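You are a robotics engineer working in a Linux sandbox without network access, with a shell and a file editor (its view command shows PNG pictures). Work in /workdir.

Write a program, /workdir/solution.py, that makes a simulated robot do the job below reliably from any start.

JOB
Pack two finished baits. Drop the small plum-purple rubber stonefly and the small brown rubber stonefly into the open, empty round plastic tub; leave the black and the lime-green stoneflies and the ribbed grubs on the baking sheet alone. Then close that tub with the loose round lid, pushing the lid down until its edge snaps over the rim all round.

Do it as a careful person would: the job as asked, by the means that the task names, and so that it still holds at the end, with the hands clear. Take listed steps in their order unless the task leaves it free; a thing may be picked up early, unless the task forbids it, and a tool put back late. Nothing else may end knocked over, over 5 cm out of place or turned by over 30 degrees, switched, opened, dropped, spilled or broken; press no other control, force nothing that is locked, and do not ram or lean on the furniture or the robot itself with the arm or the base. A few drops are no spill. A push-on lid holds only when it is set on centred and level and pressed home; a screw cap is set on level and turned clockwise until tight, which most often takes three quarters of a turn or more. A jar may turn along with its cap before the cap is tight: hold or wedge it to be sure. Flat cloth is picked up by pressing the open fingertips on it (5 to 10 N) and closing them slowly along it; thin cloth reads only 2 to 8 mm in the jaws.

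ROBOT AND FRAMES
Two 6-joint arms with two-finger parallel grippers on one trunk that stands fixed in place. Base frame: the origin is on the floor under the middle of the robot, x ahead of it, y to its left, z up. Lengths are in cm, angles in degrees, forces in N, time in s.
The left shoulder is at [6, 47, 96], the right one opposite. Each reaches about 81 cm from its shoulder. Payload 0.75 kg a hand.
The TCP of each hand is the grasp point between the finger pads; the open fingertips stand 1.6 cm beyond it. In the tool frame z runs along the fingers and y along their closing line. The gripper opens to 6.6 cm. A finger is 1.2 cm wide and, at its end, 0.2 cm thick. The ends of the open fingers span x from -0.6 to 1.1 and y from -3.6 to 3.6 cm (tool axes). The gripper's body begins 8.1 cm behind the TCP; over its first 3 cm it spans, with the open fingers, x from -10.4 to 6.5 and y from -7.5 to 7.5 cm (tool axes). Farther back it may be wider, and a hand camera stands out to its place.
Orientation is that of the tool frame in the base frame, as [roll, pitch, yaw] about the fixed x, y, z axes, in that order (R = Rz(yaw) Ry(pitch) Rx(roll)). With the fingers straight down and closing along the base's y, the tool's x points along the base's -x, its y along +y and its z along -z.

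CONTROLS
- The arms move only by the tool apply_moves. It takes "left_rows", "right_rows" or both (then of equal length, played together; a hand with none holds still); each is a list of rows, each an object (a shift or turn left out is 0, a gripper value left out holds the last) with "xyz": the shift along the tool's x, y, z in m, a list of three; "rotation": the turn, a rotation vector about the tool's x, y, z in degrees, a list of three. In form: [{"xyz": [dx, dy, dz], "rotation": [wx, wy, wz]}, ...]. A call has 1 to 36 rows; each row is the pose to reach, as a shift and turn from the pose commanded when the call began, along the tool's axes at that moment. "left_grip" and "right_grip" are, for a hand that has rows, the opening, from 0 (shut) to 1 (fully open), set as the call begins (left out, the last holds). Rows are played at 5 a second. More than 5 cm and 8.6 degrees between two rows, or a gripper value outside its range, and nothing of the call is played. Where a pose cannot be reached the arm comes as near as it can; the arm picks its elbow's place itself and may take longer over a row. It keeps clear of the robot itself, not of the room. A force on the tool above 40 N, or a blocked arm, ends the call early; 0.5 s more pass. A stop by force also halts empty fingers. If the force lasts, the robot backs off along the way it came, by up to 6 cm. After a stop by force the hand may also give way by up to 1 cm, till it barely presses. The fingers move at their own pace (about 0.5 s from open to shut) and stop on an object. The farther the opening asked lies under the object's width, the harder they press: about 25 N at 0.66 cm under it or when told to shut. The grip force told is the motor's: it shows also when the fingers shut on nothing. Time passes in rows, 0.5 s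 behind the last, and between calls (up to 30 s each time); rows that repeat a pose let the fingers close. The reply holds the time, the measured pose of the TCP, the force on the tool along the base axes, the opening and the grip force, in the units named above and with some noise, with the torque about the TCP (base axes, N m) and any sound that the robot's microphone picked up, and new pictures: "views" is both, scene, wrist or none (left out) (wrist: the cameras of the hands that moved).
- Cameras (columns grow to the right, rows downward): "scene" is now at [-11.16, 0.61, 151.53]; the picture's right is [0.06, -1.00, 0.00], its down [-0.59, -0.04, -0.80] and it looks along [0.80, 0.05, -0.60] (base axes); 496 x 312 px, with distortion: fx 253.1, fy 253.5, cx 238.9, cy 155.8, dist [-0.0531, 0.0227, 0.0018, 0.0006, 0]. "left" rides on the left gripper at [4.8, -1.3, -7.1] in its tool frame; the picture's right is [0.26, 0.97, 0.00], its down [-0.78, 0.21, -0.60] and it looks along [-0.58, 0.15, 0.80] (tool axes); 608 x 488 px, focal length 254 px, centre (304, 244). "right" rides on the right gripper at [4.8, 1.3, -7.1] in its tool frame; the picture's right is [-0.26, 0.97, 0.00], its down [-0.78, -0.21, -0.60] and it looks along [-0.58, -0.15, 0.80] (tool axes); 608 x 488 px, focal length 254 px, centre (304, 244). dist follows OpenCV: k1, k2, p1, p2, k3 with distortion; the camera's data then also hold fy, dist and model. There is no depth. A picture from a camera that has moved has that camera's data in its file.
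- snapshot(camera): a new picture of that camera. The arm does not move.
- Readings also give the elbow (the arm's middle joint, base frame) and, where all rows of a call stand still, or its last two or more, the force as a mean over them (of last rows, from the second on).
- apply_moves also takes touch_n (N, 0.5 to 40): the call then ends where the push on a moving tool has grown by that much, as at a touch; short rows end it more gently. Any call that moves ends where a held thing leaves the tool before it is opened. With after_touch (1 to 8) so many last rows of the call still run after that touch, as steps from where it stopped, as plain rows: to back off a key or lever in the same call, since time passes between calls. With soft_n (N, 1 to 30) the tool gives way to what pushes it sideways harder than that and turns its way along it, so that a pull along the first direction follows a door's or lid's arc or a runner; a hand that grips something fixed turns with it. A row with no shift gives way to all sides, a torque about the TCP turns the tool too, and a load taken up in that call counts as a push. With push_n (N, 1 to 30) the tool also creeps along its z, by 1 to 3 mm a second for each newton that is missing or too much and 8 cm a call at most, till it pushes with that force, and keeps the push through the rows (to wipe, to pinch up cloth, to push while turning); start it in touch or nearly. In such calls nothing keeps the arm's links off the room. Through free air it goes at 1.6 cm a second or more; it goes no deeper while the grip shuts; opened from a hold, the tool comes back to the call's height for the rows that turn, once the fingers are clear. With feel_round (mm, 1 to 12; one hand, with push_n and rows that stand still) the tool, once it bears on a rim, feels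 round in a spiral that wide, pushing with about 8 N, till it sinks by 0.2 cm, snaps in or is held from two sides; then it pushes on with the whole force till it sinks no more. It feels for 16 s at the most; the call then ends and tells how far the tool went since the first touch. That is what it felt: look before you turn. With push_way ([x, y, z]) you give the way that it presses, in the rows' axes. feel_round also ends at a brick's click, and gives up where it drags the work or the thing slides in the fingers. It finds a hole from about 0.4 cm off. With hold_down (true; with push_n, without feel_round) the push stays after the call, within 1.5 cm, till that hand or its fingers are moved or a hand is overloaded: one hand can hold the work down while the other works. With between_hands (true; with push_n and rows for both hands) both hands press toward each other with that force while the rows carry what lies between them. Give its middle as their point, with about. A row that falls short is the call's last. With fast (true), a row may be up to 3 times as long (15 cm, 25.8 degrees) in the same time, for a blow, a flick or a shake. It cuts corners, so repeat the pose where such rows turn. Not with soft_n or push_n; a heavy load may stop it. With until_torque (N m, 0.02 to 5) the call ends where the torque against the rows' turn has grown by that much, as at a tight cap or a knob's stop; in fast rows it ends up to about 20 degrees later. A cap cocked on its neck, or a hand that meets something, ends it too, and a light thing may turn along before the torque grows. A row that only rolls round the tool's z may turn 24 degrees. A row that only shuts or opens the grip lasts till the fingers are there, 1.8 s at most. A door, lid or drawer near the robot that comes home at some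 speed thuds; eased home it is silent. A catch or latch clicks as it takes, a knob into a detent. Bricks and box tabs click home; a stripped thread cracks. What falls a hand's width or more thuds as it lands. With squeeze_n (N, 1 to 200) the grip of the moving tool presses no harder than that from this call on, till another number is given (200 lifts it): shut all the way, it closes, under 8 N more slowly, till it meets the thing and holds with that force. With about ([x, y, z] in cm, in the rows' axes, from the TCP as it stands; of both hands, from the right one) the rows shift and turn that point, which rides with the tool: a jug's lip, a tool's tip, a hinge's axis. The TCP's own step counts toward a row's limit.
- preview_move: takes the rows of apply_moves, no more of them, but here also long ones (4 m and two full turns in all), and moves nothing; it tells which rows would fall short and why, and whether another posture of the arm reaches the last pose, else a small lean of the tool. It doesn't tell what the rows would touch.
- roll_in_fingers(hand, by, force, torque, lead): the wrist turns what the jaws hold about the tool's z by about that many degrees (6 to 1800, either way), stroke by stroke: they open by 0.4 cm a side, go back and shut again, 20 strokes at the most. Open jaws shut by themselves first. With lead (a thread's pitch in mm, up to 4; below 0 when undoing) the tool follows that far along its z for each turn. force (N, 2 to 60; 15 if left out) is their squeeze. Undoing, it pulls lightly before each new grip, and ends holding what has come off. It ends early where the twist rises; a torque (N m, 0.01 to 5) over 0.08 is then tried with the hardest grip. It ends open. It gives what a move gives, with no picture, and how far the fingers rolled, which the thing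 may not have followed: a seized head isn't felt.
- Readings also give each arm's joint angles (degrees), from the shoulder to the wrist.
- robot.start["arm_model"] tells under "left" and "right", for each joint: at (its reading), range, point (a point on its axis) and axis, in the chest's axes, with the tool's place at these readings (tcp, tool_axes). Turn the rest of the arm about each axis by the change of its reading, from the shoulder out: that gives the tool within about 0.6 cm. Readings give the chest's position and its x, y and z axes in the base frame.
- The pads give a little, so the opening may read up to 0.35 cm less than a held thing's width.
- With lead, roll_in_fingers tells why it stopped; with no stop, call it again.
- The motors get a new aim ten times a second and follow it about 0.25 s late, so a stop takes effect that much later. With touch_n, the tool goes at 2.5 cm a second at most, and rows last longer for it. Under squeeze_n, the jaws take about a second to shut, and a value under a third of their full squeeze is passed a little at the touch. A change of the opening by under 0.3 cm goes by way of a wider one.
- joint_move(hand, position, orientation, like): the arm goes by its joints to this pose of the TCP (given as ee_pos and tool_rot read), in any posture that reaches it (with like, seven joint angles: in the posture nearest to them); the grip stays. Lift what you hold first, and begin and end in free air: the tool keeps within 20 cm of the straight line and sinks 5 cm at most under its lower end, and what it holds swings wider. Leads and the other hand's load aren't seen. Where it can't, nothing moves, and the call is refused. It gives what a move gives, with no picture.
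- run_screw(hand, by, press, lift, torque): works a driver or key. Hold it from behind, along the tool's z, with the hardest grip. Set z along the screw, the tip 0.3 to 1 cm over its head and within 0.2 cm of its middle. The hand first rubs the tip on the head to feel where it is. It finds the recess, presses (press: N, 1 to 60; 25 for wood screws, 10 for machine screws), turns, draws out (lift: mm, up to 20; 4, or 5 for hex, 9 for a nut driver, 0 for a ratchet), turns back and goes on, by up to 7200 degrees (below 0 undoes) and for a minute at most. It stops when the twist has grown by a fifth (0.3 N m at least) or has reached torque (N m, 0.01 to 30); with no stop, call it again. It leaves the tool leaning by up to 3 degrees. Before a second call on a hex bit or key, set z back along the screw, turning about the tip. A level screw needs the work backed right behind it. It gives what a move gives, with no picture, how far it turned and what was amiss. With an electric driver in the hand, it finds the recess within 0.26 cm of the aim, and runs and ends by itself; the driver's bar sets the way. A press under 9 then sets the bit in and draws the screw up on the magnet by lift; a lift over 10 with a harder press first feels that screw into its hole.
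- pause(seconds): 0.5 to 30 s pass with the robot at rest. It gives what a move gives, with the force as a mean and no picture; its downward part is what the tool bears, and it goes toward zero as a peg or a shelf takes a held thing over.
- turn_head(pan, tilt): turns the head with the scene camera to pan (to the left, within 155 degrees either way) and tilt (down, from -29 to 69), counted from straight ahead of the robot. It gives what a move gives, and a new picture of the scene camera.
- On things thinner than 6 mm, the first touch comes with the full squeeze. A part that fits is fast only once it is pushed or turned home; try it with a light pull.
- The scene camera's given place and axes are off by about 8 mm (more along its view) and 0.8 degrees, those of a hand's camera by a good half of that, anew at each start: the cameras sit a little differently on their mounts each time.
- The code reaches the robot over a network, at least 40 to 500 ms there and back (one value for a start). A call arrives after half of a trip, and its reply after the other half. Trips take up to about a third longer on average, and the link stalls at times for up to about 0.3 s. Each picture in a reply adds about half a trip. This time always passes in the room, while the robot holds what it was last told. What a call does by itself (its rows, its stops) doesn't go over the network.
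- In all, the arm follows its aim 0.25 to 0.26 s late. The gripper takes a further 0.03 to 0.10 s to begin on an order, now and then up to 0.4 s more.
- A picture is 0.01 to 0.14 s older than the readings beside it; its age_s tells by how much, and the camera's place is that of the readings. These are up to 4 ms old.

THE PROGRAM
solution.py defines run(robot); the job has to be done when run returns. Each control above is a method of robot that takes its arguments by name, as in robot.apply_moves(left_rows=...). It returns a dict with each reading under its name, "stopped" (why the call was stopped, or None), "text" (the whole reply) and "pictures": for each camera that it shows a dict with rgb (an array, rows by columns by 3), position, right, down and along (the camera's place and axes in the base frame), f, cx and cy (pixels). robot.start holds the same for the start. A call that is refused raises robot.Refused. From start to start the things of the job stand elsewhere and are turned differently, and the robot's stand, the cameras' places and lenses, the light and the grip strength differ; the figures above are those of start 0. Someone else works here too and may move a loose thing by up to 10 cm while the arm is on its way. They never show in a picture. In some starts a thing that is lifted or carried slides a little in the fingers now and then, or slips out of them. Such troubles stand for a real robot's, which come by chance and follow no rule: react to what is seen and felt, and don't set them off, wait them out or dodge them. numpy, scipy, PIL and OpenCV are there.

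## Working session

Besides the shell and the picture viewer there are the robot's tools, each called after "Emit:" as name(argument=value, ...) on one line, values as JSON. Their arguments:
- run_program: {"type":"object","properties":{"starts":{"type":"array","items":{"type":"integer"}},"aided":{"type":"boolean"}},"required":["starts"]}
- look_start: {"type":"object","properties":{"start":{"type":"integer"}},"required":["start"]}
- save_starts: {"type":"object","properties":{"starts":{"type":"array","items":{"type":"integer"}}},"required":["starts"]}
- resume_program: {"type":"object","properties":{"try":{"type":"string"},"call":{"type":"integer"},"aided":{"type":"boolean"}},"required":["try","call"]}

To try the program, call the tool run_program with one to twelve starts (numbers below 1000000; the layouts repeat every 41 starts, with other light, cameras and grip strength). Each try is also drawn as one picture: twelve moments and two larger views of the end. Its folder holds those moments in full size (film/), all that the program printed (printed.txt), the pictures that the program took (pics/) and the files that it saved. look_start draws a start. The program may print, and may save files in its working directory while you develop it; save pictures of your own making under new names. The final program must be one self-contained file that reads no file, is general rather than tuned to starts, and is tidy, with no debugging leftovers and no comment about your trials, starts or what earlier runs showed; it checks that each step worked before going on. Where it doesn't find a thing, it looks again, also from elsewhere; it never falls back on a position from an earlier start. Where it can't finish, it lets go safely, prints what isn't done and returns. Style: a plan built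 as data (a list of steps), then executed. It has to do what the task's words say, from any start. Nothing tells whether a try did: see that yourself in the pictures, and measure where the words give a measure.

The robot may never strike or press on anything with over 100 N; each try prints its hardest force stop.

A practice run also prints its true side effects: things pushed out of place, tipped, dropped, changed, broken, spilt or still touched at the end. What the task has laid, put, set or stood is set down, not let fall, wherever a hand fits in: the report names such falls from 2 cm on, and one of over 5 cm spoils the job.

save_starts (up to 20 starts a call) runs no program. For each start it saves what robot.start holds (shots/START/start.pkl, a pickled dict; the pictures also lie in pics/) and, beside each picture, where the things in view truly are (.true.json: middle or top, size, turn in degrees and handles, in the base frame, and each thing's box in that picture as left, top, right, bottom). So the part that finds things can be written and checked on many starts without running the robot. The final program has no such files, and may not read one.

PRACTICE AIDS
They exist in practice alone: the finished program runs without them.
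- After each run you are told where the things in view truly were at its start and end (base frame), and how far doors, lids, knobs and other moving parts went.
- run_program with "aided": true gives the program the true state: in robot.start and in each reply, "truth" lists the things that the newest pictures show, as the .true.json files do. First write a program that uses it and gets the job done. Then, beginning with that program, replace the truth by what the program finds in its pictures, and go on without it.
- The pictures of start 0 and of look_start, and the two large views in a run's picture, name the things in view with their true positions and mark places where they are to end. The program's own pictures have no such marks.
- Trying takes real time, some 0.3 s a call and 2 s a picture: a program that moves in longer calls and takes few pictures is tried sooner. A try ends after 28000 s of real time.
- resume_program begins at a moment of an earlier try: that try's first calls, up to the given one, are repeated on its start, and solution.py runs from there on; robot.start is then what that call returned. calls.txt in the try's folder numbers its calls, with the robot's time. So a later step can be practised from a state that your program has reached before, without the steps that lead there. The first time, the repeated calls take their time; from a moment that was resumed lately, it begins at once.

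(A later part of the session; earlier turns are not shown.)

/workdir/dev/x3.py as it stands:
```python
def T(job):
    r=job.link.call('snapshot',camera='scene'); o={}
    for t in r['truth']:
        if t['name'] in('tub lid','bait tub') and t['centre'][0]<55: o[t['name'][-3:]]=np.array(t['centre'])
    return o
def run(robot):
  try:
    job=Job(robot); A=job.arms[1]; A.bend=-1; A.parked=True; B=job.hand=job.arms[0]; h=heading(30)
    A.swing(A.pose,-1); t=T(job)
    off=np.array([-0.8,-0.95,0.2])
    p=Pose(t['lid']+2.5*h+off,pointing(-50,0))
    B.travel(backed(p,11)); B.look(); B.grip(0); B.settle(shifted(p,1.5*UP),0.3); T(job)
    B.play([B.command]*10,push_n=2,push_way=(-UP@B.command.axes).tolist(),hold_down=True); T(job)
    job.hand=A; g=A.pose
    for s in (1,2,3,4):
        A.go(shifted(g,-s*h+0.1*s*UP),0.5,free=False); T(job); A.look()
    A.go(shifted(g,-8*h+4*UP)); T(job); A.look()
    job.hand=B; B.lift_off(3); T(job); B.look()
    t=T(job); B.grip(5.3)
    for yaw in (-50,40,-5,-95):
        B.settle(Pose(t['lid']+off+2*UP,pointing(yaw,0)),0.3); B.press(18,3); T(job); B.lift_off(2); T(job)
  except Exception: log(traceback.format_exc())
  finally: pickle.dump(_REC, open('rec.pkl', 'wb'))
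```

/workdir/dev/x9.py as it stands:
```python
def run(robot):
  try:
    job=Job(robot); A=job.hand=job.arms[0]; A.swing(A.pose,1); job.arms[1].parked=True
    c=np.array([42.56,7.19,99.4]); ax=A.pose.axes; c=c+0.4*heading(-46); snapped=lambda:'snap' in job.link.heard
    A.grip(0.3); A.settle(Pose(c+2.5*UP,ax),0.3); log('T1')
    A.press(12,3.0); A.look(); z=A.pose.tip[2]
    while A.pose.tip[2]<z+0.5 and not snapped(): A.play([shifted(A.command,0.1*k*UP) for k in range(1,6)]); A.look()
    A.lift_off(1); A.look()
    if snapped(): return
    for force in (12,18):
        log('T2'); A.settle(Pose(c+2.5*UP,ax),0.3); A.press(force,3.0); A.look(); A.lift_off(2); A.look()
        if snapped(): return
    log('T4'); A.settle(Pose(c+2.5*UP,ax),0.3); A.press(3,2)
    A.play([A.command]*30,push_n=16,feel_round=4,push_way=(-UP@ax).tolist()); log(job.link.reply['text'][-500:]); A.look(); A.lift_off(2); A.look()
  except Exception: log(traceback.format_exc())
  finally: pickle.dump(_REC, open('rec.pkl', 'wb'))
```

```bash
cd /workdir && cat src/b_vision.py src/z_debug.py; ls dev
```

```text
# ---------------------------------------------------------------- pictures

Round = namedtuple("Round", "foot axis support")  # support: share of the outline seen
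Fly = namedtuple("Fly", "kind place yaw score")
Edge = namedtuple("Edge", "point inward")


def sample(image, uv):
    return map_coordinates(image, [uv[..., 1], uv[..., 0]], order=1, mode="nearest")


def ramp(x, low, high):
    return np.clip((x - low) / (high - low), 0, 1)


def disc(diameter):
    size = int(diameter) // 2 * 2 + 1
    return cv2.getStructuringElement(cv2.MORPH_ELLIPSE, (size, size))


class View:
    """A picture with its camera; `hidden` marks the pixels that the hand covers."""

    def __init__(self, picture, position=None, axes=None):
        self.lens = picture
        self.position = np.array(picture["position"] if position is None else position, float)
        self.axes = camera_axes(picture) if axes is None else axes
        self.rgb = picture["rgb"].astype(np.float32)
        self.smooth = cv2.GaussianBlur(self.rgb, (0, 0), 0.8)
        red, blue = self.smooth[..., 0], self.smooth[..., 2]
        self.warmth = (red - blue) / (red + blue + 20)
        self.value = self.smooth.max(2)
        self.blue = blue
        wood = (self.warmth > 0.13) & (self.value > 120)
        self.wood_warmth = np.median(self.warmth[wood]) if wood.any() else 0.3
        self.wood_value = np.percentile(self.value[wood], 70) if wood.any() else 220.0
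        self.wood = ramp(self.warmth / self.wood_warmth, 0.35, 0.65) * ramp(
            self.value / self.wood_value, 0.25, 0.4)
        self.hidden = np.zeros(self.value.shape, np.uint8)

    def project(self, points):
        """Pixels of the points; those behind the camera land far outside the picture."""
        local = (np.asarray(points, float) - self.position) @ self.axes
        depth = np.maximum(local[..., 2], 0.05)
        x, y = local[..., 0] / depth, local[..., 1] / depth
        if self.lens.get("dist") is not None:
            k1, k2, p1, p2, k3 = self.lens["dist"]
            r2 = np.minimum(x * x + y * y, 3.0)
            gain = 1 + r2 * (k1 + r2 * (k2 + r2 * k3))
            x, y = (x * gain + 2 * p1 * x * y + p2 * (r2 + 2 * x * x),
                    y * gain + p1 * (r2 + 2 * y * y) + 2 * p2 * x * y)
        return np.stack([self.lens["cx"] + self.lens["f"] * x,
                         self.lens["cy"] + self.lens.get("fy", self.lens["f"]) * y], -1)

    def sees(self, uv):
        rows, columns = self.value.shape
        inside = ((uv > 2) & (uv < [columns - 3, rows - 3])).all(-1)
        return inside & (sample(self.hidden.astype(np.float32), uv) < 0.01)

    def hide(self, points):
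        """Marks the convex hull of the points as covered."""
        uv = np.clip(self.project(points), -5000, 5000).astype(np.int32)
        mask = cv2.fillConvexPoly(np.zeros_like(self.hidden), cv2.convexHull(uv), 1)
        self.hidden |= cv2.dilate(mask, disc(7))

    def level_by(self, thing):
        """Turns the camera about the foot of `thing` so that this stands upright."""
        rotation = tilt_to(thing.axis).T
        self.position = thing.foot + rotation @ (self.position - thing.foot)
        self.axes = rotation @ self.axes


def camera_axes(picture):
    return np.column_stack([picture["right"], picture["down"], picture["along"]])


def finger_corners(side, opening, back):
    """A finger's outline: from `back` cm behind its end, round the end, and back."""
    near = np.array([TIP_X[0], side * opening / 2, TIP[2]])
    far = np.array([TIP_X[1], side * opening / 2, TIP[2]])
    return np.array([near + back * np.array([FLARE[0], side * FLARE[1], -1]), near,
                     far, far + back * np.array([FLARE[2], 0, -1])])


def mount_offset(view, opening):
    """How far a hand camera truly sits from its given place, judged by the fingers' edges.

    `view` is in the tool frame. Returns the offset and the contrast that it explains.
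    """
    points, ahead = [], []
    for side in (-1, 1):
        corners = finger_corners(side, opening, 1.5)[::side]
        for (a, b), t in product(zip(corners, corners[1:]), np.linspace(0.1, 0.9, 8)):
            points.append(a + (b - a) * t)
            ahead.append(a + (b - a) * (t + 0.01))
    shade = np.log(view.rgb.max(2) + 15)
    best = np.zeros(3)
    for half, step, gap in ((1.6, 0.2, 4.0), (0.3, 0.06, 1.5), (0.08, 0.02, 1.0)):
        offsets = best + grid(*[span(half, step)] * 3)
        uv = view.project(np.array(points) - offsets[:, None])
        along = view.project(np.array(ahead) - offsets[:, None]) - uv
        out = along[..., ::-1] * [-gap, gap] / np.linalg.norm(along, axis=-1, keepdims=True)
        blurred = gaussian_filter(shade, gap / 2)
        contrast = np.tanh((sample(blurred, uv + out) - sample(blurred, uv - out)) / 0.9).mean(1)
        best = offsets[contrast.argmax()]
    return best, contrast.max()


def spot_round(view, shape, feet):
    """The foot among `feet` at which `shape` best stands out from bare wood, and its score."""
    directions = circles(((1, 0),), 20)[:, :2]
    uv = view.project(feet[:, None] + circles(shape[0][:1] + shape[-1][-1:], 24))
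    outline = np.take_along_axis(uv, (uv @ directions.T).argmax(1)[..., None], 1)
    middle = outline.mean(1, keepdims=True)

    def ring(scale):
        pixels = middle + scale * (outline - middle)
        return pixels, view.sees(pixels)

    def mean(image, scale):
        pixels, seen = ring(scale)
        return (sample(image, pixels) * seen).sum(1) / (seen.sum(1) + 1.5)

    plastic = (1 - view.wood) * ramp(view.value / view.wood_value, 0.18, 0.3)
    if shape is TUB:
        colour = plastic * ramp(view.blue / view.wood_value, 0.95, 0.75) * ramp(
            view.warmth / view.wood_warmth, 0.25, -0.05)
    else:
        colour = plastic * ramp(view.blue / view.wood_value, 0.5, 0.8)
    score = (mean(colour, 0.87) * (mean(plastic, 0.6) + mean(plastic, 0.3)) / 2
             * (mean(view.wood, 1.17) + mean(view.wood, 1.35)) / 2)
    return feet[score.argmax()], score.max()


def hull_samples(view, body):
    """Points of `body` evenly spaced round its outline in the picture, with the normals there."""
    uv = np.clip(view.project(body), -3000, 3000).astype(np.float32)
    order = cv2.convexHull(uv, returnPoints=False)[:, 0]
    order = np.r_[order, order[0]]
    sides = np.diff(uv[order], axis=0)
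    lengths = np.linalg.norm(sides, axis=1)
    way = np.r_[0, np.cumsum(lengths)]
    steps = (np.arange(160) + 0.5) / 160 * way[-1]
    k = np.searchsorted(way, steps) - 1
    share = ((steps - way[k]) / lengths[k])[:, None]
    return (body[order[k]] * (1 - share) + body[order[k + 1]] * share,
            sides[k, ::-1] * [1, -1] / lengths[k, None])


def contours(view, shape, foot, axis):
    """Points on the outline of `shape` and on its parts' near upper edges, with their normals."""
    def sampled(rings):
        return hull_samples(view, foot + circles(rings, 90) @ tilt_to(axis).T)

    hulls = [sampled(part) for part in shape]
    points, normals = (np.vstack(column) for column in zip(*hulls))
    beyond = view.project(points) + 0.3 * normals
    outer = np.all([(beyond @ n.T - (view.project(p) * n).sum(1)).max(1) > 0 for p, n in hulls], 0)
    edges = [(points[outer], normals[outer])]
    for part in shape:
        points, normals = (column[::2] for column in sampled(part[-1:]))
        near = ((points - foot - part[-1][1] * axis) * (view.position - points)).sum(1) > 0
        edges.append((points[near], normals[near]))
    return (np.vstack(column) for column in zip(*edges))


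def edge_profiles(view, uv, normals, steps):
    """At `steps` pixels along each normal: the change of colour, and how like an outline it is."""
    lines = uv[:, None] + steps[:, None] * normals[:, None]
    inner, outer = lines - normals[:, None], lines + normals[:, None]
    change = np.linalg.norm([sample(plane, outer) - sample(plane, inner)
                             for plane in view.smooth.transpose(2, 0, 1)], axis=0)
    inner, outer = 3 * inner - 2 * lines, 3 * outer - 2 * lines
    return change, (np.tanh(change / 35) * view.sees(inner) * view.sees(outer)
                    * (1 - 0.8 * sample(view.wood, inner)) * (0.7 + 0.3 * sample(view.wood, outer)))


def doubt(sideways, height, tilt):
    """The five ways in which a standing thing may be off: rows of a shift and a turn."""
    return np.eye(5, 6) * [sideways, sideways, height, tilt, tilt, 0]


def fit_round(view, shape, guess, doubts, pivot=None):
    """Fits the pose of `shape` to its outline: first by a narrowing search, then finely.

    The rows of `doubts` tell how far the `guess` may be off; their turns are about `pivot`.
    """
    pivot, random = guess.foot if pivot is None else pivot, np.random.default_rng(0)
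    offset, spread, support = np.zeros(5), np.eye(5), 0.0  # in units of the doubts

    def moved(offset):
        shift, rotation = offset @ doubts[:, :3], turn(offset @ doubts[:, 3:])
        return pivot + shift + rotation @ (guess.foot - pivot), rotation @ guess.axis

    for searching in [True] * 7 + [False] * 4:
        points, normals = contours(view, shape, *moved(offset))
        uv = view.project(points)
        motions = [row[:3] + np.radians(np.cross(row[3:], points - pivot)) for row in doubts]
        slopes = np.column_stack([((view.project(points + 0.01 * motion) - uv) * normals).sum(1)
                                  for motion in motions]) * 100
        rows = np.arange(len(uv))
        if searching:
            trials = random.multivariate_normal(np.zeros(5), spread, 2000)
            shifts = np.clip(trials @ slopes.T, -40, 40)
            reach = np.ceil(abs(shifts).max())
            likeness = edge_profiles(view, uv, normals, span(reach, 0.5))[1]
            likeness = gaussian_filter1d(likeness, 0.5 + 0.5 * shifts.std(), axis=1)
            score = likeness[rows, np.round(2 * (shifts + reach)).astype(int)].mean(1)
            best = trials[np.argsort(score - 0.003 * ((offset + trials) ** 2).sum(1))[-60:]]
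            offset, spread = offset + best.mean(0), 1.5 * np.cov(best.T)
        else:
            steps = span(2.5, 0.1)
            change, likeness = edge_profiles(view, uv, normals, steps)
            crest = (change > np.roll(change, 1, 1)) & (change >= np.roll(change, -1, 1))
            likeness = likeness * crest * (abs(steps) < 2.45)
            peak = (likeness / (1 + (steps / 2) ** 2)).argmax(1)
            gaps, found = steps[peak], likeness[rows, peak]
            weighted = slopes.T * found / (1 + (gaps / 0.7) ** 2) / 2
            offset = offset + np.linalg.solve(weighted @ slopes + np.eye(5), weighted @ gaps - offset)
            support = np.mean((found > 0.25) & (abs(gaps) < 1.0))
    return Round(*moved(offset), support)


def find_round(view, shape, near, radius, height_doubt, tilt_doubt):
    """The lid or the tub within `radius` of the foot point `near`, or None."""
    offsets = grid(span(radius, 1.0), span(radius, 1.0), [0.0])
    foot, score = spot_round(view, shape, near + offsets[np.hypot(*offsets.T[:2]) <= radius])
    if score < 0.15:
        return None
    found = fit_round(view, shape, Round(foot, UP, 1.0), doubt(0.8, height_doubt, tilt_doubt))
    return found if found.support > 0.3 else None


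def fit_held_lid(view, guess, hand):
    """The lid in the fingers of the `hand`, where it may have drooped or swung aside."""
    sideways, across, along = hand.axes.T
    doubts = np.zeros((5, 6))
    doubts[:3, :3] = 0.25 * sideways, 0.08 * across, 0.15 * along
    doubts[3:, 3:] = 5 * sideways, along
    ahead = unit(along - (along @ guess.axis) * guess.axis)
    pivot = guess.foot - LID_RADIUS * ahead + LID_HEIGHT / 2 * guess.axis
    return fit_round(view, LID, guess, doubts, pivot)


def find_front_edge(view, near, yaws, farthest):
    """The nearest line on the robot's side of `near` at which the lit bench top ends."""
    shade = np.log(cv2.GaussianBlur(view.rgb[..., 0], (0, 0), 0.6) + 10)
    distances, sideways = np.arange(-1, farthest, 0.1), span(24, 1.0)
    best = None
    for yaw in yaws:
        inward, along = heading(yaw), heading(yaw + 90)
        uv = view.project(near - distances[:, None, None] * inward + sideways[:, None] * along)
        light, wood, seen = sample(shade, uv), sample(view.wood, uv), view.sees(uv)
        seen = seen[:-8] & seen[8:]
        lit = wood * (light > np.log(0.7 * view.wood_value))
        drop = np.clip(light[:-8] - light[8:], -0.3, 0.3) * lit[:-8] * seen
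        strength = drop.sum(1) / (seen.sum(1) + 10)
        weight = np.convolve(strength, np.ones(7) / 7, "same") * (1 - distances[4:-4] / 80)
        k = weight.argmax()
        if strength[k] > 0.035 and (best is None or weight[k] > best[0]):
            best = weight[k], Edge(near - distances[k + 4] * inward, inward)


def top_view(view, middle, half, scale):
    """The level square round `middle` as if seen from above: places, log colours, wood, seen."""
    axis = span(half, 1 / scale)
    places = (middle + grid(axis, axis, [0.0])).reshape(len(axis), -1, 3)
    uv = np.clip(view.project(places), -10, 2000).astype(np.float32)
    colours, wood = (cv2.remap(image.astype(np.float32), uv, None, cv2.INTER_LINEAR)
                     for image in (view.rgb, view.wood))
    return places, np.log(cv2.GaussianBlur(colours, (0, 0), scale / 10) + 5), wood, view.sees(uv)


def match_oval(image, yaw, scale):
    """How like a fly's oval along `yaw` the image is at each place, and how strongly so."""
    axis = np.arange(-int(2.4 * scale), int(2.4 * scale) + 1) / scale
    along, across = (grid(axis, axis) @ about_z(yaw)[:2, :2]).T.reshape(2, len(axis), -1)
    window = ramp(np.hypot(along / 2.4, across / 1.5), 1.0, 0.8)
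    window /= window.sum()
    oval = ramp(np.hypot(along / 1.5, across / 0.55), 1.3, 0.6)
    oval -= (window * oval).sum()
    oval_spread, joint = (window * oval ** 2).sum(), cv2.filter2D(image, -1, window * oval)
    spread = cv2.filter2D(image ** 2, -1, window) - cv2.filter2D(image, -1, window) ** 2
    return joint / np.sqrt((abs(spread) + 1e-3) * oval_spread), joint / oval_spread


def find_flies(view, middle, half, least=0.6):
    """The stoneflies within `half` of `middle`: dark, grainy ovals with wood all round."""
    scale, yaws = min(10, 150 / half), np.arange(0, 180, 10)
    places, top, wood, seen = top_view(view, middle + 0.4 * UP, half + 2, scale)
    dark = np.log(0.9 * view.wood_value) - top[..., :2].mean(2)
    detail = dark - cv2.GaussianBlur(dark, (0, 0), scale / 5)
    likeness, depth = np.stack([match_oval(dark * seen, yaw, scale) for yaw in yaws], 1)
    scores = likeness * ramp(depth, 0.05, 0.35)
    best, flies = scores.max(0) * (seen & (flat_distance(places, middle) < half)), []
    for row, column in np.argwhere((best > least) & (best == cv2.dilate(best, disc(3 * scale)))):
        place = at_height(places[row, column], middle[2])
        away = flat_distance(places, place)
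        core, ring = seen & (away < 0.5), seen & (abs(away - 1.7) < 0.3)
        score = best[row, column] * ramp(detail[seen & (away < 1)].std(), 0.005, 0.045)
        if score > least and seen[away < 2].mean() > 0.7 and wood[ring].mean() > 0.8:
            red, green, blue = np.median(top[ring], axis=0) - top[core].mean(0)
            kind = "plum" if green - (red + blue) / 2 > 0.22 * green else "brown"
            flies.append(Fly(kind, place, yaws[scores[:, row, column].argmax()], score))
    return flies


def find_flies_in_tub(view, foot):
    """The stoneflies' offsets from the tub's `foot` by kind, by how they differ from its floor."""
    places, top, _, seen = top_view(view, foot + 0.7 * UP, TUB_FLOOR_RADIUS, 10)
    floor = seen & (flat_distance(places, foot) < TUB_FLOOR_RADIUS - 0.2)
    if not floor.any():
        return {}
    red, green, blue = (top[floor] - np.median(top[floor], axis=0)).T
    patches = {"plum": (red - green > 0.3) & (blue > green - 0.05),
               "brown": (green - blue > 0.13) & (green < -0.1)}
    return {kind: places[floor][patch].mean(0) - foot for kind, patch in patches.items()
            if patch.sum() > 30}
# ---------------------------------------------------------------- DEBUG TAIL
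import pickle, traceback, time as _time
np.set_printoptions(precision=2, suppress=True, linewidth=220)
_LOG = open('log.txt', 'w'); _REC = []; _S = dict(n=0, truth={}, step='', job=None)
def log(*a): print(*a, file=_LOG, flush=True)
def _truth(reply):
    T = {}
    for t in reply.get('truth') or []:
        n = t['name']
        if n in ('plum stonefly', 'brown stonefly'): T[n[:-9]] = t
        elif n in ('tub lid', 'bait tub'):
            if t.get('yaw') == _S.get('fixed_yaw', 999): continue
            T.setdefault(n[-3:] + '_all', []).append(t)
    return T
def _tstr(reply):
    out = []
    for t in reply.get('truth') or []:
        n = t['name']
        if n in ('plum stonefly', 'brown stonefly'): out.append('%s%s y%d' % (n[:2], t['centre'], t.get('yaw', 0)))
        elif n in ('tub lid', 'bait tub'):
            z = t['centre'][2]
            if (n == 'bait tub' and z == 97.4 or n == 'tub lid' and z == 99.9) and not t.get('tilt'): continue
            out.append('%s%s t%s' % (n[-3:], t['centre'], t.get('tilt')))
    return ' '.join(out)
_call = Link.call
def call(self, control, **a):
    r = _call(self, control, **a); _S['n'] += 1
    side = a.get('hand') or ('left' if 'left_rows' in a else 'right' if 'right_rows' in a else a.get('camera'))
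    extra = [l for l in r['text'].split('\n') if l.startswith(('heard', 'stopped')) or 'short' in l]
    if control in ('snapshot', 'turn_head'): log('#%d' % _S['n'], control, side, _tstr(r))
    elif side in SHOULDER:
        arm = [x for x in _S['job'].arms if x.side == side][0]
        o = {k: v for k, v in a.items() if k in ('push_n',) or k.endswith('_grip')}
        log('#%d' % _S['n'], 't%.0f' % r['time'], side[0], 'jm' if control == 'joint_move' else 'r%d' % len(a[side + '_rows']), o or '', 'tip', arm.pose.tip, 'op', r[side + '_opening'], r[side + '_force'] if 'push_n' in a else '', 'q', arm.joints(arm.pose).round(), *extra)
    return r
Link.call = call
_go = Arm.go
def go(self, goal, *a, **k):
    _go(self, goal, *a, **k); log('     err', self.pose.tip - goal.tip, turn_vector(self.pose.axes @ goal.axes.T).round(1))
Arm.go = go
_look = Arm.look
def look(self):
    v = _look(self); _keep('look', v, (), {}); return v
Arm.look = look
def _png(view):
    if 'png' not in view.__dict__: view.png = cv2.imencode('.png', view.lens['rgb'])[1]
    return view.png
def _keep(name, view, a, k, out=None):
    job = _S['job']
    _REC.append(dict(f=name, n=_S['n'], step=_S['step'], side=job.hand.side, pose=tuple(job.hand.pose), opening=job.hand.opening, mount=job.hand.mount,
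                     lens={x: y for x, y in view.lens.items() if x != 'rgb'}, position=view.position, axes=view.axes, 
                     png=_png(view), hidden=cv2.imencode('.png', view.hidden)[1], args=[tuple(x) if isinstance(x, tuple) else x for x in a], kw=k, out=tuple(out) if isinstance(out, tuple) else None, truth=job.link.reply.get('truth')))
def _wrap(name, show):
    f = globals()[name]
    def g(*a, **k):
        t = _time.process_time(); r = f(*a, **k)
        view = a[0]; job = _S['job']
        log('   ', name, show(r), '%.1fs' % (_time.process_time() - t))
        if name != 'mount_offset': _keep(name, view, a[1:], k, r)
        return r
    globals()[name] = g
_wrap('find_flies', lambda r: ['%s %s y%.0f s%.2f' % (f.kind, f.place[:2].round(1), f.yaw, f.score) for f in r if f.place[0] > 28])
_wrap('find_flies_in_tub', lambda r: {k: str(p.round(1)) for k, p in r.items()})
_wrap('find_round', lambda r: r and 'ok')
_wrap('fit_round', lambda r: '%s axis %s sup %.2f' % (r.foot, np.degrees(r.axis[:2]).round(1), r.support))
_wrap('find_front_edge', lambda r: r and '%s %.1f' % (r.point, bearing(r.inward)))
_wrap('mount_offset', lambda r: r)
for _n in globals().get('_MORE', ()): _wrap(_n, lambda r: r)
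_init = Job.__init__
def init(self, robot): _init(self, robot); _S['job'] = self
Job.__init__ = init
def _step(step):
    def action(job, *a):
        _S['step'] = step.name; log('==', step.name)
        try: step.action(job, *a)
        except Trouble as e: log('!! TROUBLE', e); raise
    return step._replace(action=action)
PLAN = [_step(s) for s in PLAN]
_run = run
def run(robot):
    try: _run(robot)
    except Exception: log(traceback.format_exc()); print(traceback.format_exc()[-600:])
    finally: pickle.dump(_REC, open('rec.pkl', 'wb'))
a.png
b.png
ed.py
edges.py
fing.py
fing2.py
fits.py
fr.py
geo.py
l2.sh
ladder.txt
lg.sh
lib0.py
lidsum.py
m0.png
m1.png
m2.png
mont.py
rec.py
rf.py
t1.py
t2.py
t3.py
t_edge.py
t_fly.py
t_held.py
t_held2.py
t_kin.py
t_plan.py
t_reach.py
t_scene.py
t_scenefly.py
t_shape.py
t_slide.py
t_trail.py
table.py
x1.py
x10.py
x11.py
x12.py
x13.py
x14.py
x2.py
x3.py
x4.py
x5.py
x6.py
x7.py
x8.py
x9.py
xh.py
```

```bash
cd /workdir && diff src_v6/d_job.py src/d_job.py | head -220; cat dev/lidsum.py dev/lg.sh dev/l2.sh dev/fits.py dev/xh.py
```

```text
97a98,107
> def upper_side(side):
>     """The way to the upper jaw of an edgewise hand, in its tool axes."""
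>     return UP @ edgewise(side, 0, 0)
> 
> 
> def dip(side, angle):
>     """The turn, in tool axes, that lowers what lies ahead of an edgewise hand."""
>     return turn(angle * np.cross(upper_side(side), UP))
> 
> 
102c112
<     return Pose(lid.foot + rotation @ ((BITE - LID_RADIUS) * heading(yaw) + height * UP),
---
>     return Pose(lid.foot + rotation @ ((DEEP_BITE - LID_RADIUS) * heading(yaw) + height * UP),
106,116c116,119
< def pinched_lid(side, droop=0.0):
<     """The lid as it is meant to lie in the fingers, in tool axes from their tip."""
<     upper = UP @ edgewise(side, 0, 0)
<     rotation = turn(droop * np.cross(upper, UP))
<     return Round(rotation @ (LID_RADIUS * UP - LID_HEIGHT / 2 * upper) - BITE * UP,
<                  rotation @ upper, 1.0)
< 
< 
< def droop_of(lid):
<     """The angle by which a `lid` that is given in tool axes hangs down from the fingers."""
<     return np.degrees(np.arcsin(lid.axis[2]))
---
> def pinched_lid(side, bite, aside=0.0, droop=0.0):
>     """A lid between the jaws, in tool axes from their tip."""
>     foot = dip(side, droop) @ (LID_RADIUS * UP - LID_HEIGHT / 2 * upper_side(side))
>     return Round(foot + [aside, 0, -bite], dip(side, droop) @ upper_side(side), 1.0)
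127,131c130,145
< def hook_pose(side, tub, yaw, lid, gap):
<     """Where the hand holds the far skirt of its `lid` `gap` cm beyond the rim and below it."""
<     axes = edgewise(side, yaw, max(HOOK_TILT - droop_of(lid), PINCH_PITCH))
<     skirt = lid.foot + SKIRT_RADIUS * unit(np.eye(3)[2] - lid.axis[2] * lid.axis)
<     tip = (TUB_RADIUS + gap) * heading(yaw) + (TUB_HEIGHT - HOOK_DEPTH) * UP - axes @ skirt
---
> def droop_of(held):
>     """The angle by which a lid that is given in tool axes hangs down from the fingers."""
>     return np.degrees(np.arcsin(held.axis[2]))
> 
> 
> def along_lid(held, distance):
>     """The point of the lid's lower face that lies `distance` ahead of its middle."""
>     return held.foot + distance * unit(UP - held.axis[2] * held.axis)
> 
> 
> def hook_pose(side, tub, yaw, held, stage):
>     """Where the hand holds the lid's far skirt by the tub's rim, at a `stage` of its way."""
>     gap, height, tilt, _ = stage
>     axes = edgewise(side, yaw, max(tilt - droop_of(held), PINCH_PITCH))
>     tip = ((TUB_RADIUS + gap) * heading(yaw) + (TUB_HEIGHT + height) * UP
>            - axes @ along_lid(held, SKIRT_RADIUS))
135,140c149,152
< def lowering_poses(side, tub, yaw):
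<     """The way on which the lower fingertip slips from under the lid, above the tub's near rim."""
<     rotation = tilt_to(tub.axis)
<     level = [touching((TUB_HEIGHT + height) * UP - (TUB_RADIUS + gap) * heading(yaw),
<                       edgewise(side, yaw, LOWERING_PITCH), LOOSE_OPENING) for gap, height in LOWERING]
<     return [Pose(tub.foot + rotation @ tip, rotation @ axes) for tip, axes in level]
---
> def dipped(side, pose, bite, angle):
>     """`pose`, turned about the place where the lid's edge lies on the opened lower finger."""
>     axes, edge = pose.axes @ dip(side, angle), -bite * UP - LOOSE_OPENING / 2 * upper_side(side)
>     return Pose(pose.tip + (pose.axes - axes) @ edge, axes)
153c165,166
<     """(cost, yaw) for the headings near `yaw` along which the lid can be hooked on the tub."""
---
>     """(cost, yaw, first pose) for the headings near `yaw` along which the lid can be put on."""
>     held = pinched_lid(side, DEEP_BITE)
155,157c168,171
<         hook = hook_pose(side, standing(tub), yaw + aside, pinched_lid(side), OVERSHOOT)
<         leaving = lowering_poses(side, standing(tub), yaw + aside)
<         room = joint_room(side, [overlooking(hook), hook, *leaving, overlooking(leaving[-1])], bend)
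---
>         rest, hook = (hook_pose(side, standing(tub), yaw + aside, held, stage)
>                       for stage in (RESTING[-1], HOOKING[-1]))
>         steep = Pose(rest.tip, edgewise(side, yaw + aside, SLIPPING_PITCH + 5))
>         room = joint_room(side, [overlooking(rest), rest, steep, hook, backed(hook, 6)], bend)
159c173
<             yield shortfall(room, 30) + abs(aside) / 100, yaw + aside
---
>             yield shortfall(room, 30) + abs(aside) / 100, yaw + aside, overlooking(rest)
167,171c181,182
<         hook_cost, hook_yaw = min(hook_options(arm.side, bend, tub, yaw), default=(None, None))
<         if hook_yaw is None:
<             continue
<         hook = hook_pose(arm.side, standing(tub), hook_yaw, pinched_lid(arm.side), OVERSHOOT)
<         for lid_cost, lid in lids:
---
>         hooks = sorted(hook_options(arm.side, bend, tub, yaw), key=lambda option: option[0])
>         for (hook_cost, _, arrival), (lid_cost, lid) in product(hooks[:1], lids):
174c185
<             room = joint_room(arm.side, poses + between(poses[2], overlooking(hook), 8, 15), bend)
---
>             room = joint_room(arm.side, poses + between(poses[2], arrival, 8, 15), bend)
197a209
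>         self.yaw = 0.0  # along which the lid is put on
410c422
<         arm.grip(0.0)
---
>         self.grip_lid(lid)
415,416d426
<         self.held = pinched_lid(arm.side)
<         self.check_hold("the lid", 0.4, 1.6)
418a429,436
>     def grip_lid(self, lid):
>         """Shuts the jaws on the edge of the `lid`, which they then hold as it was seen."""
>         arm = self.hand
>         held = in_hand(lid, arm.pose)
>         self.held = pinched_lid(arm.side, -along_lid(held, -LID_RADIUS)[2], held.foot[0])
>         arm.grip(0.0)
>         self.check_hold("the lid", 0.4, 1.6)
> 
426,429c444,448
<         for droop in (0, 12, 24, 36):
<             if lid.support < 0.6:
<                 other = fit_held_lid(view, carried(pinched_lid(arm.side, droop), pose), pose)
<                 lid = max(lid, other, key=lambda fit: fit.support)
---
>         if lid.support < 0.65:
>             bite = LID_RADIUS - np.linalg.norm(self.held.foot[1:])
>             guesses = [pinched_lid(arm.side, bite, self.held.foot[0], droop) for droop in (0, 10, 20)]
>             lid = max([lid] + [fit_held_lid(view, carried(guess, pose), pose) for guess in guesses],
>                       key=lambda fit: fit.support)
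431c450
<         if lid.support < 0.5 or droop_of(self.held) > 45:
---
>         if lid.support < 0.45:
437,438c456,468
<     def hook_lid(self):
<         """Dips the lid's far skirt behind the tub's rim and draws it back against it."""
---
>     def steer_lid(self, stages):
>         """Takes the lid's far skirt through the `stages`, looking at lid and tub before each."""
>         arm = self.hand
>         for stage in stages:
>             tub = fit_round(self.see_held_lid(), TUB, Round(self.tub, self.upright, 1.0),
>                             doubt(0.6, 0.6, 3.0))
>             if tub.support < 0.25:
>                 raise Trouble("the tub is no longer where it was")
>             self.tub, self.upright = tub.foot, tub.axis
>             arm.settle(hook_pose(arm.side, tub, self.yaw, self.held, stage), 0.25, stage[-1])
> 
>     def rest_lid_on_tub(self):
>         """Carries the lid to the tub and lowers its far side onto the rim."""
442,446c472,476
<             yaw, = cheapest(hook_options(arm.side, arm.bend, aim, bearing(arm.pose.axes[:, 2])),
<                             "take the lid to the tub")
<             arm.go(overlooking(hook_pose(arm.side, standing(aim), yaw, self.held, OVERSHOOT)))
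<             tub = self.see_tub(self.see_held_lid())
<             if np.linalg.norm(tub.foot - aim) < 3.0:
---
>             self.yaw, arrival = cheapest(hook_options(
>                 arm.side, arm.bend, aim, bearing(arm.pose.axes[:, 2])), "take the lid to the tub")
>             arm.go(arrival)
>             self.upright = self.see_tub(self.see_held_lid()).axis
>             if np.linalg.norm(self.tub - aim) < 3.0:
448,454c478
<         for gap, height, step in HOOKING:
<             arm.settle(shifted(hook_pose(arm.side, tub, yaw, self.held, gap), height * UP),
<                        0.25, step)
<             tub = fit_round(self.see_held_lid(), TUB, tub, doubt(0.5, 0.5, 3.0))
<             if tub.support < 0.25:
<                 raise Trouble("the tub is no longer where it was")
<         self.tub, self.upright = tub.foot, tub.axis
---
>         self.steer_lid(RESTING)
456,457c480,487
<     def let_lid_down(self):
<         """The lower finger lowers the lid's near edge onto the rim and slips out."""
---
>     def see_loose_lid(self, lid):
>         lid = fit_round(self.hand.look(), LID, lid, doubt(0.6, 0.6, 4.0))
>         if lid.support < 0.45:
>             raise Trouble("the lid is no longer where it was")
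>         return lid
> 
>     def shorten_grip(self):
>         """Slips the lower finger nearly out, held steeply so that it doesn't drag the tub along."""
459c489
<         way = lowering_poses(arm.side, Round(self.tub, self.upright, 1.0), bearing(arm.pose.axes[:, 2]))
---
>         lid, pitch = carried(self.held, arm.pose), np.degrees(np.arcsin(-arm.pose.axes[:, 2] @ self.upright))
460a491,516
>         arm.go(dipped(arm.side, arm.pose, DEEP_BITE, SLIPPING_PITCH - pitch), 0.5)
>         lid = lid._replace(foot=lid.foot - 0.7 * UP)
>         for _ in range(6):
>             lid = self.see_loose_lid(lid)
>             held = in_hand(lid, arm.pose)
>             bite = -along_lid(held, -LID_RADIUS)[2]
>             log("    BITE %.2f" % bite, along_lid(held, -LID_RADIUS), droop_of(held))
>             if bite < SHALLOW_BITE + 0.15:
>                 break
>             arm.go(backed(arm.pose, 0.8 * (bite - SHALLOW_BITE) + 0.05), 0.3)
>         else:
>             raise Trouble("the lid does not slip on the finger")
>         arm.go(dipped(arm.side, arm.pose, bite, droop_of(held)), 0.5)
>         self.grip_lid(self.see_loose_lid(lid))
>         log("    HELD", self.held)
> 
>     def hook_lid(self):
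>         """Dips the lid's far skirt behind the tub's rim and draws it back against it."""
>         self.steer_lid(HOOKING)
> 
>     def let_lid_down(self):
>         """The lower finger, opening, lowers the lid's near edge onto the rim."""
>         arm = self.hand
>         pose, back = arm.pose, -heading(self.yaw)
>         arm.look()
>         arm.grip(3.0)
462,471c518,524
<         for pose in way:
<             arm.go(pose, 0.4)
<             arm.look()
<         arm.go(overlooking(way[-1]))
<         view = arm.look()
<         lid = fit_round(view, LID, Round(self.tub + SEAT_HEIGHT * self.upright, self.upright, 1.0),
import sys,re
for run in sys.argv[1:]:
    lastrel=''
    L=open(run+'/log.txt').read().split('\n'); step=''; out=[]; op=''
    for l in L:
        if l.startswith('=='): step=l[3:]; 
        if 'BITE' in l: out.append('b'+l.split()[1])
        if l.startswith('!!'): out.append('<'+l[11:70]+'>')
        m=re.search(r' op ([0-9.]+)',l)
        if m: op=m.group(1)
        if 'snap' in l and 'heard' in l: out.append('SNAP')
        elif 'heard' in l: out.append(l[l.index('heard'):][:20])
        if 'snapshot' in l and ('hook' in step or 'down' in step or 'rest' in step or 'shorten' in step):
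            t=re.search(r'tub(\[.*?\]) t(\d+)',l); d=re.search(r'lid(\[.*?\]) t(\d+)',l)
            if t and d:
                T,Dd=eval(t.group(1)),eval(d.group(1))
                if 'T0' not in dir() or not out or first!=run: T0=T; first=run; out.append('op'+op)
                out.append('%s%.1f%s/%s'%('L' if 'down' in step else 'S' if 'shorten' in step else '',((T[0]-T0[0])**2+(T[1]-T0[1])**2)**.5,'(tip%s)'%t.group(2) if int(t.group(2))>1 else '',d.group(2)))
                lastrel='rel %.1f,%.1f,%.1f'%tuple(a-b for a,b in zip(Dd,T))
            else: out.append('?'); lastrel='?'
    print(run[5:],*out,lastrel if 'lastrel' in dir() else '')
#!/bin/bash
# compact log view: lg.sh RUN [from-pattern [to-pattern]]
grep -v '^     err\|find_round ok\|mount_offset' $1/log.txt | sed -e 's/  */ /g; s/\[ /[/g; s/\. / /g; s/ q \[[^]]*\]//; s/ [0-9.]*s$//; s/, /,/g' | cut -c1-${W:-170} | sed -n "/${2:-.}/,/${3:-NOSUCH}/p"
#!/bin/bash
# lid-phase log: l2.sh RUN from to  (call numbers)
awk -v a=$2 -v b=$3 '/^#/{n=substr($1,2)+0} n>=a&&n<=b' $1/log.txt | grep -v '^     err\|find_round ok\|mount_offset\| jm \|find_flies' | sed -e 's/  */ /g; s/\[ /[/g; s/\. / /g; s/ q \[[^]]*\]//; s/ [0-9.]*s$//; s/, /,/g; s/pl\[[^]]*\] y[-0-9]*//; s/br\[[^]]*\] y[-0-9]*//; s/snapshot [a-z]* */S /; s/fit_round/fit/; s/ t[0-9]* \([lr]\) r/ \1/; s/_grip.: \(....\)[0-9]*/ \1/; s/; the commanded.*//' | tr -d "{}'" | cut -c1-${W:-130}
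import sys; sys.path.insert(0,'dev')
from rec import *
run,cols,scale=sys.argv[1],int(sys.argv[2]),float(sys.argv[3]); ns=list(map(int,sys.argv[4:])); ims={}
for r in load(run):
    if r['n'] in ns:
        v=view_of(r)
        if r['n'] not in ims: ims[r['n']]=label(bgr(v),r['n'])
        if r['f']=='fit_round':
            f=Round(*r['out'])
            for p in v.project(next(contours(v,r['args'][0],f.foot,f.axis)))[::2]: cv2.circle(ims[r['n']],tuple(map(int,np.round(p*8))),6,(0,0,255),-1,cv2.LINE_AA,3)
        if r['f']=='find_front_edge' and r['out']:
            p,i=r['out']; a=v.project(p+np.cross(UP,i)*span(15,1)[:,None]).astype(np.int32); cv2.polylines(ims[r['n']],[a],False,(0,255,0),1)
crop=os.environ.get('CROP'); ims=list(ims.values())
if crop: a,b,c,d=map(int,crop.split(',')); ims=[label(i[b:d,a:c].copy(),n) for i,n in zip(ims,ns)]
montage(ims,cols,scale)
_OUT=open('out.txt','w')
def say(*a): print(*a,file=_OUT,flush=True)
def TT(job,name='tub lid',z=99.9):
    for t in job.link.reply.get('truth') or []:
        if t['name']==name and not(t['centre'][2]==z and not t.get('tilt')): return np.array(t['centre']),t.get('tilt',0)
    return np.zeros(3),-1
def LT(job): return TT(job)
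def BT(job): return TT(job,'bait tub',97.4)
def run(robot):
  try: exp(robot)
  except Exception: say(traceback.format_exc()[-400:])
  finally: pickle.dump(_REC, open('rec.pkl', 'wb'))
```

```bash
cd /workdir && grep -l -i "nudge\|push" dev/x*.py; for i in 6 7 8 9 10 11 12 13 14; do echo "x$i: $(wc -l < dev/x$i.py) $(grep -m1 '#' dev/x$i.py | cut -c1-100)"; done; cat dev/ed.py; cp -r src src_v7; for r in runs/041*; do grep -n -A1 "== rest" $r/log.txt | cut -c1-90 | tail -1; done; ls runs/041_start7 runs/041_start7/film | head -30
```

```text
dev/x13.py
dev/x14.py
dev/x3.py
dev/x9.py
x6: 17 
x7: 21 
x8: 12 
x9: 16 
x10: 35 
x11: 35 
x12: 14 
x13: 19 
x14: 12 
def sub(path, old, new):
    s=open(path).read(); assert s.count(old)==1,(path,old,s.count(old)); open(path,'w').write(s.replace(old,new))
def cut(path, start, end, new):
    s=open(path).read(); assert s.count(start)==1,(start,s.count(start)); i=s.index(start); j=s.index(end,i+1) if end else len(s)
    open(path,'w').write(s[:i]+new+s[j:])
A,B,C,D,E=['/workdir/src/%s.py'%n for n in('a_head','b_vision','c_arm','d_job','e_plan')]
89-#44 t109 l r11  tip [ 33.84   8.62 112.92] op 0.7  q [ -77.    4.   92. -117.  -73.    
100-#48 t113 l r10  tip [ 39.9    7.65 112.82] op 0.91  q [ -70.   13.   79. -117.  -73.  
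90-#44 t104 r r10  tip [ 39.79  -7.12 112.64] op 0.74  q [ 71.  17.  73. 117. -80.  -4.]
88-#43 t102 l r11  tip [ 46.42   1.56 112.83] op 0.71  q [ -61.   18.   72. -126.  -50.   
runs/041_start7:
calls.txt
film
film.png
log.txt
pics
printed.txt
rec.pkl
solution.py

runs/041_start7/film:
00_0s.png
01_19s.png
02_36s.png
03_61s.png
04_82s.png
05_101s.png
06_123s.png
07_148s.png
08_172s.png
09_194s.png
10_229s.png
11_257s.png
```

```bash
cd /workdir && cat dev/x13.py dev/x14.py | cut -c1-200; grep -n push dev/x9.py dev/x3.py | cut -c1-200
```

```text
def exp(robot):
    job=Job(robot); job.survey(); arm=job.hover_over(job.lid); job.see_lid(); last=LT(job)[0]; home=job.lid.copy(); i=job.edge.inward
    def trial(lean,roll,op,step,force,shift):
        nonlocal last
        yaw=bearing(job.lid-SHOULDER[arm.side]); ax=pointing(yaw,lean,roll)
        for back in np.arange(0,3.6,0.5):
            pose=Pose(job.lid+1.2*UP-back*i+(op/2*np.sin(np.radians(lean))*abs(np.sin(np.radians(roll))))*UP,ax)
            if joint_room(arm.side,[shifted(pose,2.2*UP),pose,shifted(pose,shift)],1)>0.5: break
        else: say(lean,roll,'out of reach'); return
        try:
            arm.go(backed(shifted(pose,2*UP),3)); arm.grip(op); arm.settle(shifted(pose,1.7*UP),0.4); arm.press(force,2.4); a=arm.pose
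            c=arm.commands_along(between(arm.pose,shifted(a,shift),step)); arm.play(c+c[-1:]*3,push_n=force,push_way=(-UP@arm.command.axes).tolist())
            b=arm.pose; arm.lift_off(2); arm.go(backed(shifted(pose,2*UP),5)); arm.look(); now=LT(job)[0]
            say(lean,roll,op,step,force,'back',back,'z %.2f %.2f finger %.1f lid %.1f'%(a.tip[2],b.tip[2],(b.tip-a.tip)@i,(now-last)@i),now)
            if now.any(): job.lid=job.lid+now-last; last=now
        except Trouble as e: say(lean,roll,e); arm.withdraw(4)
    for t in [(50,0,2.6,0.25,7),(50,0,2.6,0.6,4),(50,90,2.6,0.6,7),(45,0,2.6,0.25,7),(45,0,2.6,0.6,7),(45,45,2.6,0.6,7),(50,0,2.6,0.6,12),(55,90,2.6,0.6,7),(40,0,2.6,0.25,7)]:
        trial(*t,-3.0*i)
        if flat_distance(home,job.lid)>1: trial(50,90,2.6,0.3,7,flat(home-job.lid))
def exp(robot):
    job=Job(robot); arm=job.hand=job.arms[1]; job.arms[0].parked=True; arm.command=arm.pose; i=heading(46)
    def note(): arm.look(); say(arm.pose.tip,LT(job),'lean %.1f'%np.degrees(np.arccos(-arm.pose.axes[2,2])),arm.reading('force'),arm.opening,arm.joints(arm.pose).round())
    arm.swing(shifted(arm.pose,2*UP),1); home=arm.pose
    for force,back in ((7,0),(3,0),(7,2.0)):
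        l=LT(job)[0]
        if force==7 and back==0: arm.look(); l0=l=LT(job)[0]
        arm.settle(shifted(home,flat(l-l0)+back*i-1.5*UP),0.4); arm.press(force,2.4); say('--',force,back); note()
        c=arm.commands_along(between(arm.pose,shifted(arm.pose,-3.5*i),0.6))
        for k in range(0,len(c),2):
            arm.play(c[k:k+2],push_n=force,push_way=(-UP@arm.command.axes).tolist()); note()
        arm.lift_off(2); note()
dev/x9.py:14:    A.play([A.command]*30,push_n=16,feel_round=4,push_way=(-UP@ax).tolist()); log(job.link.reply['text'][-500:]); A.look(); A.lift_off(2); A.look()
dev/x3.py:13:    B.play([B.command]*10,push_n=2,push_way=(-UP@B.command.axes).tolist(),hold_down=True); T(job)
```

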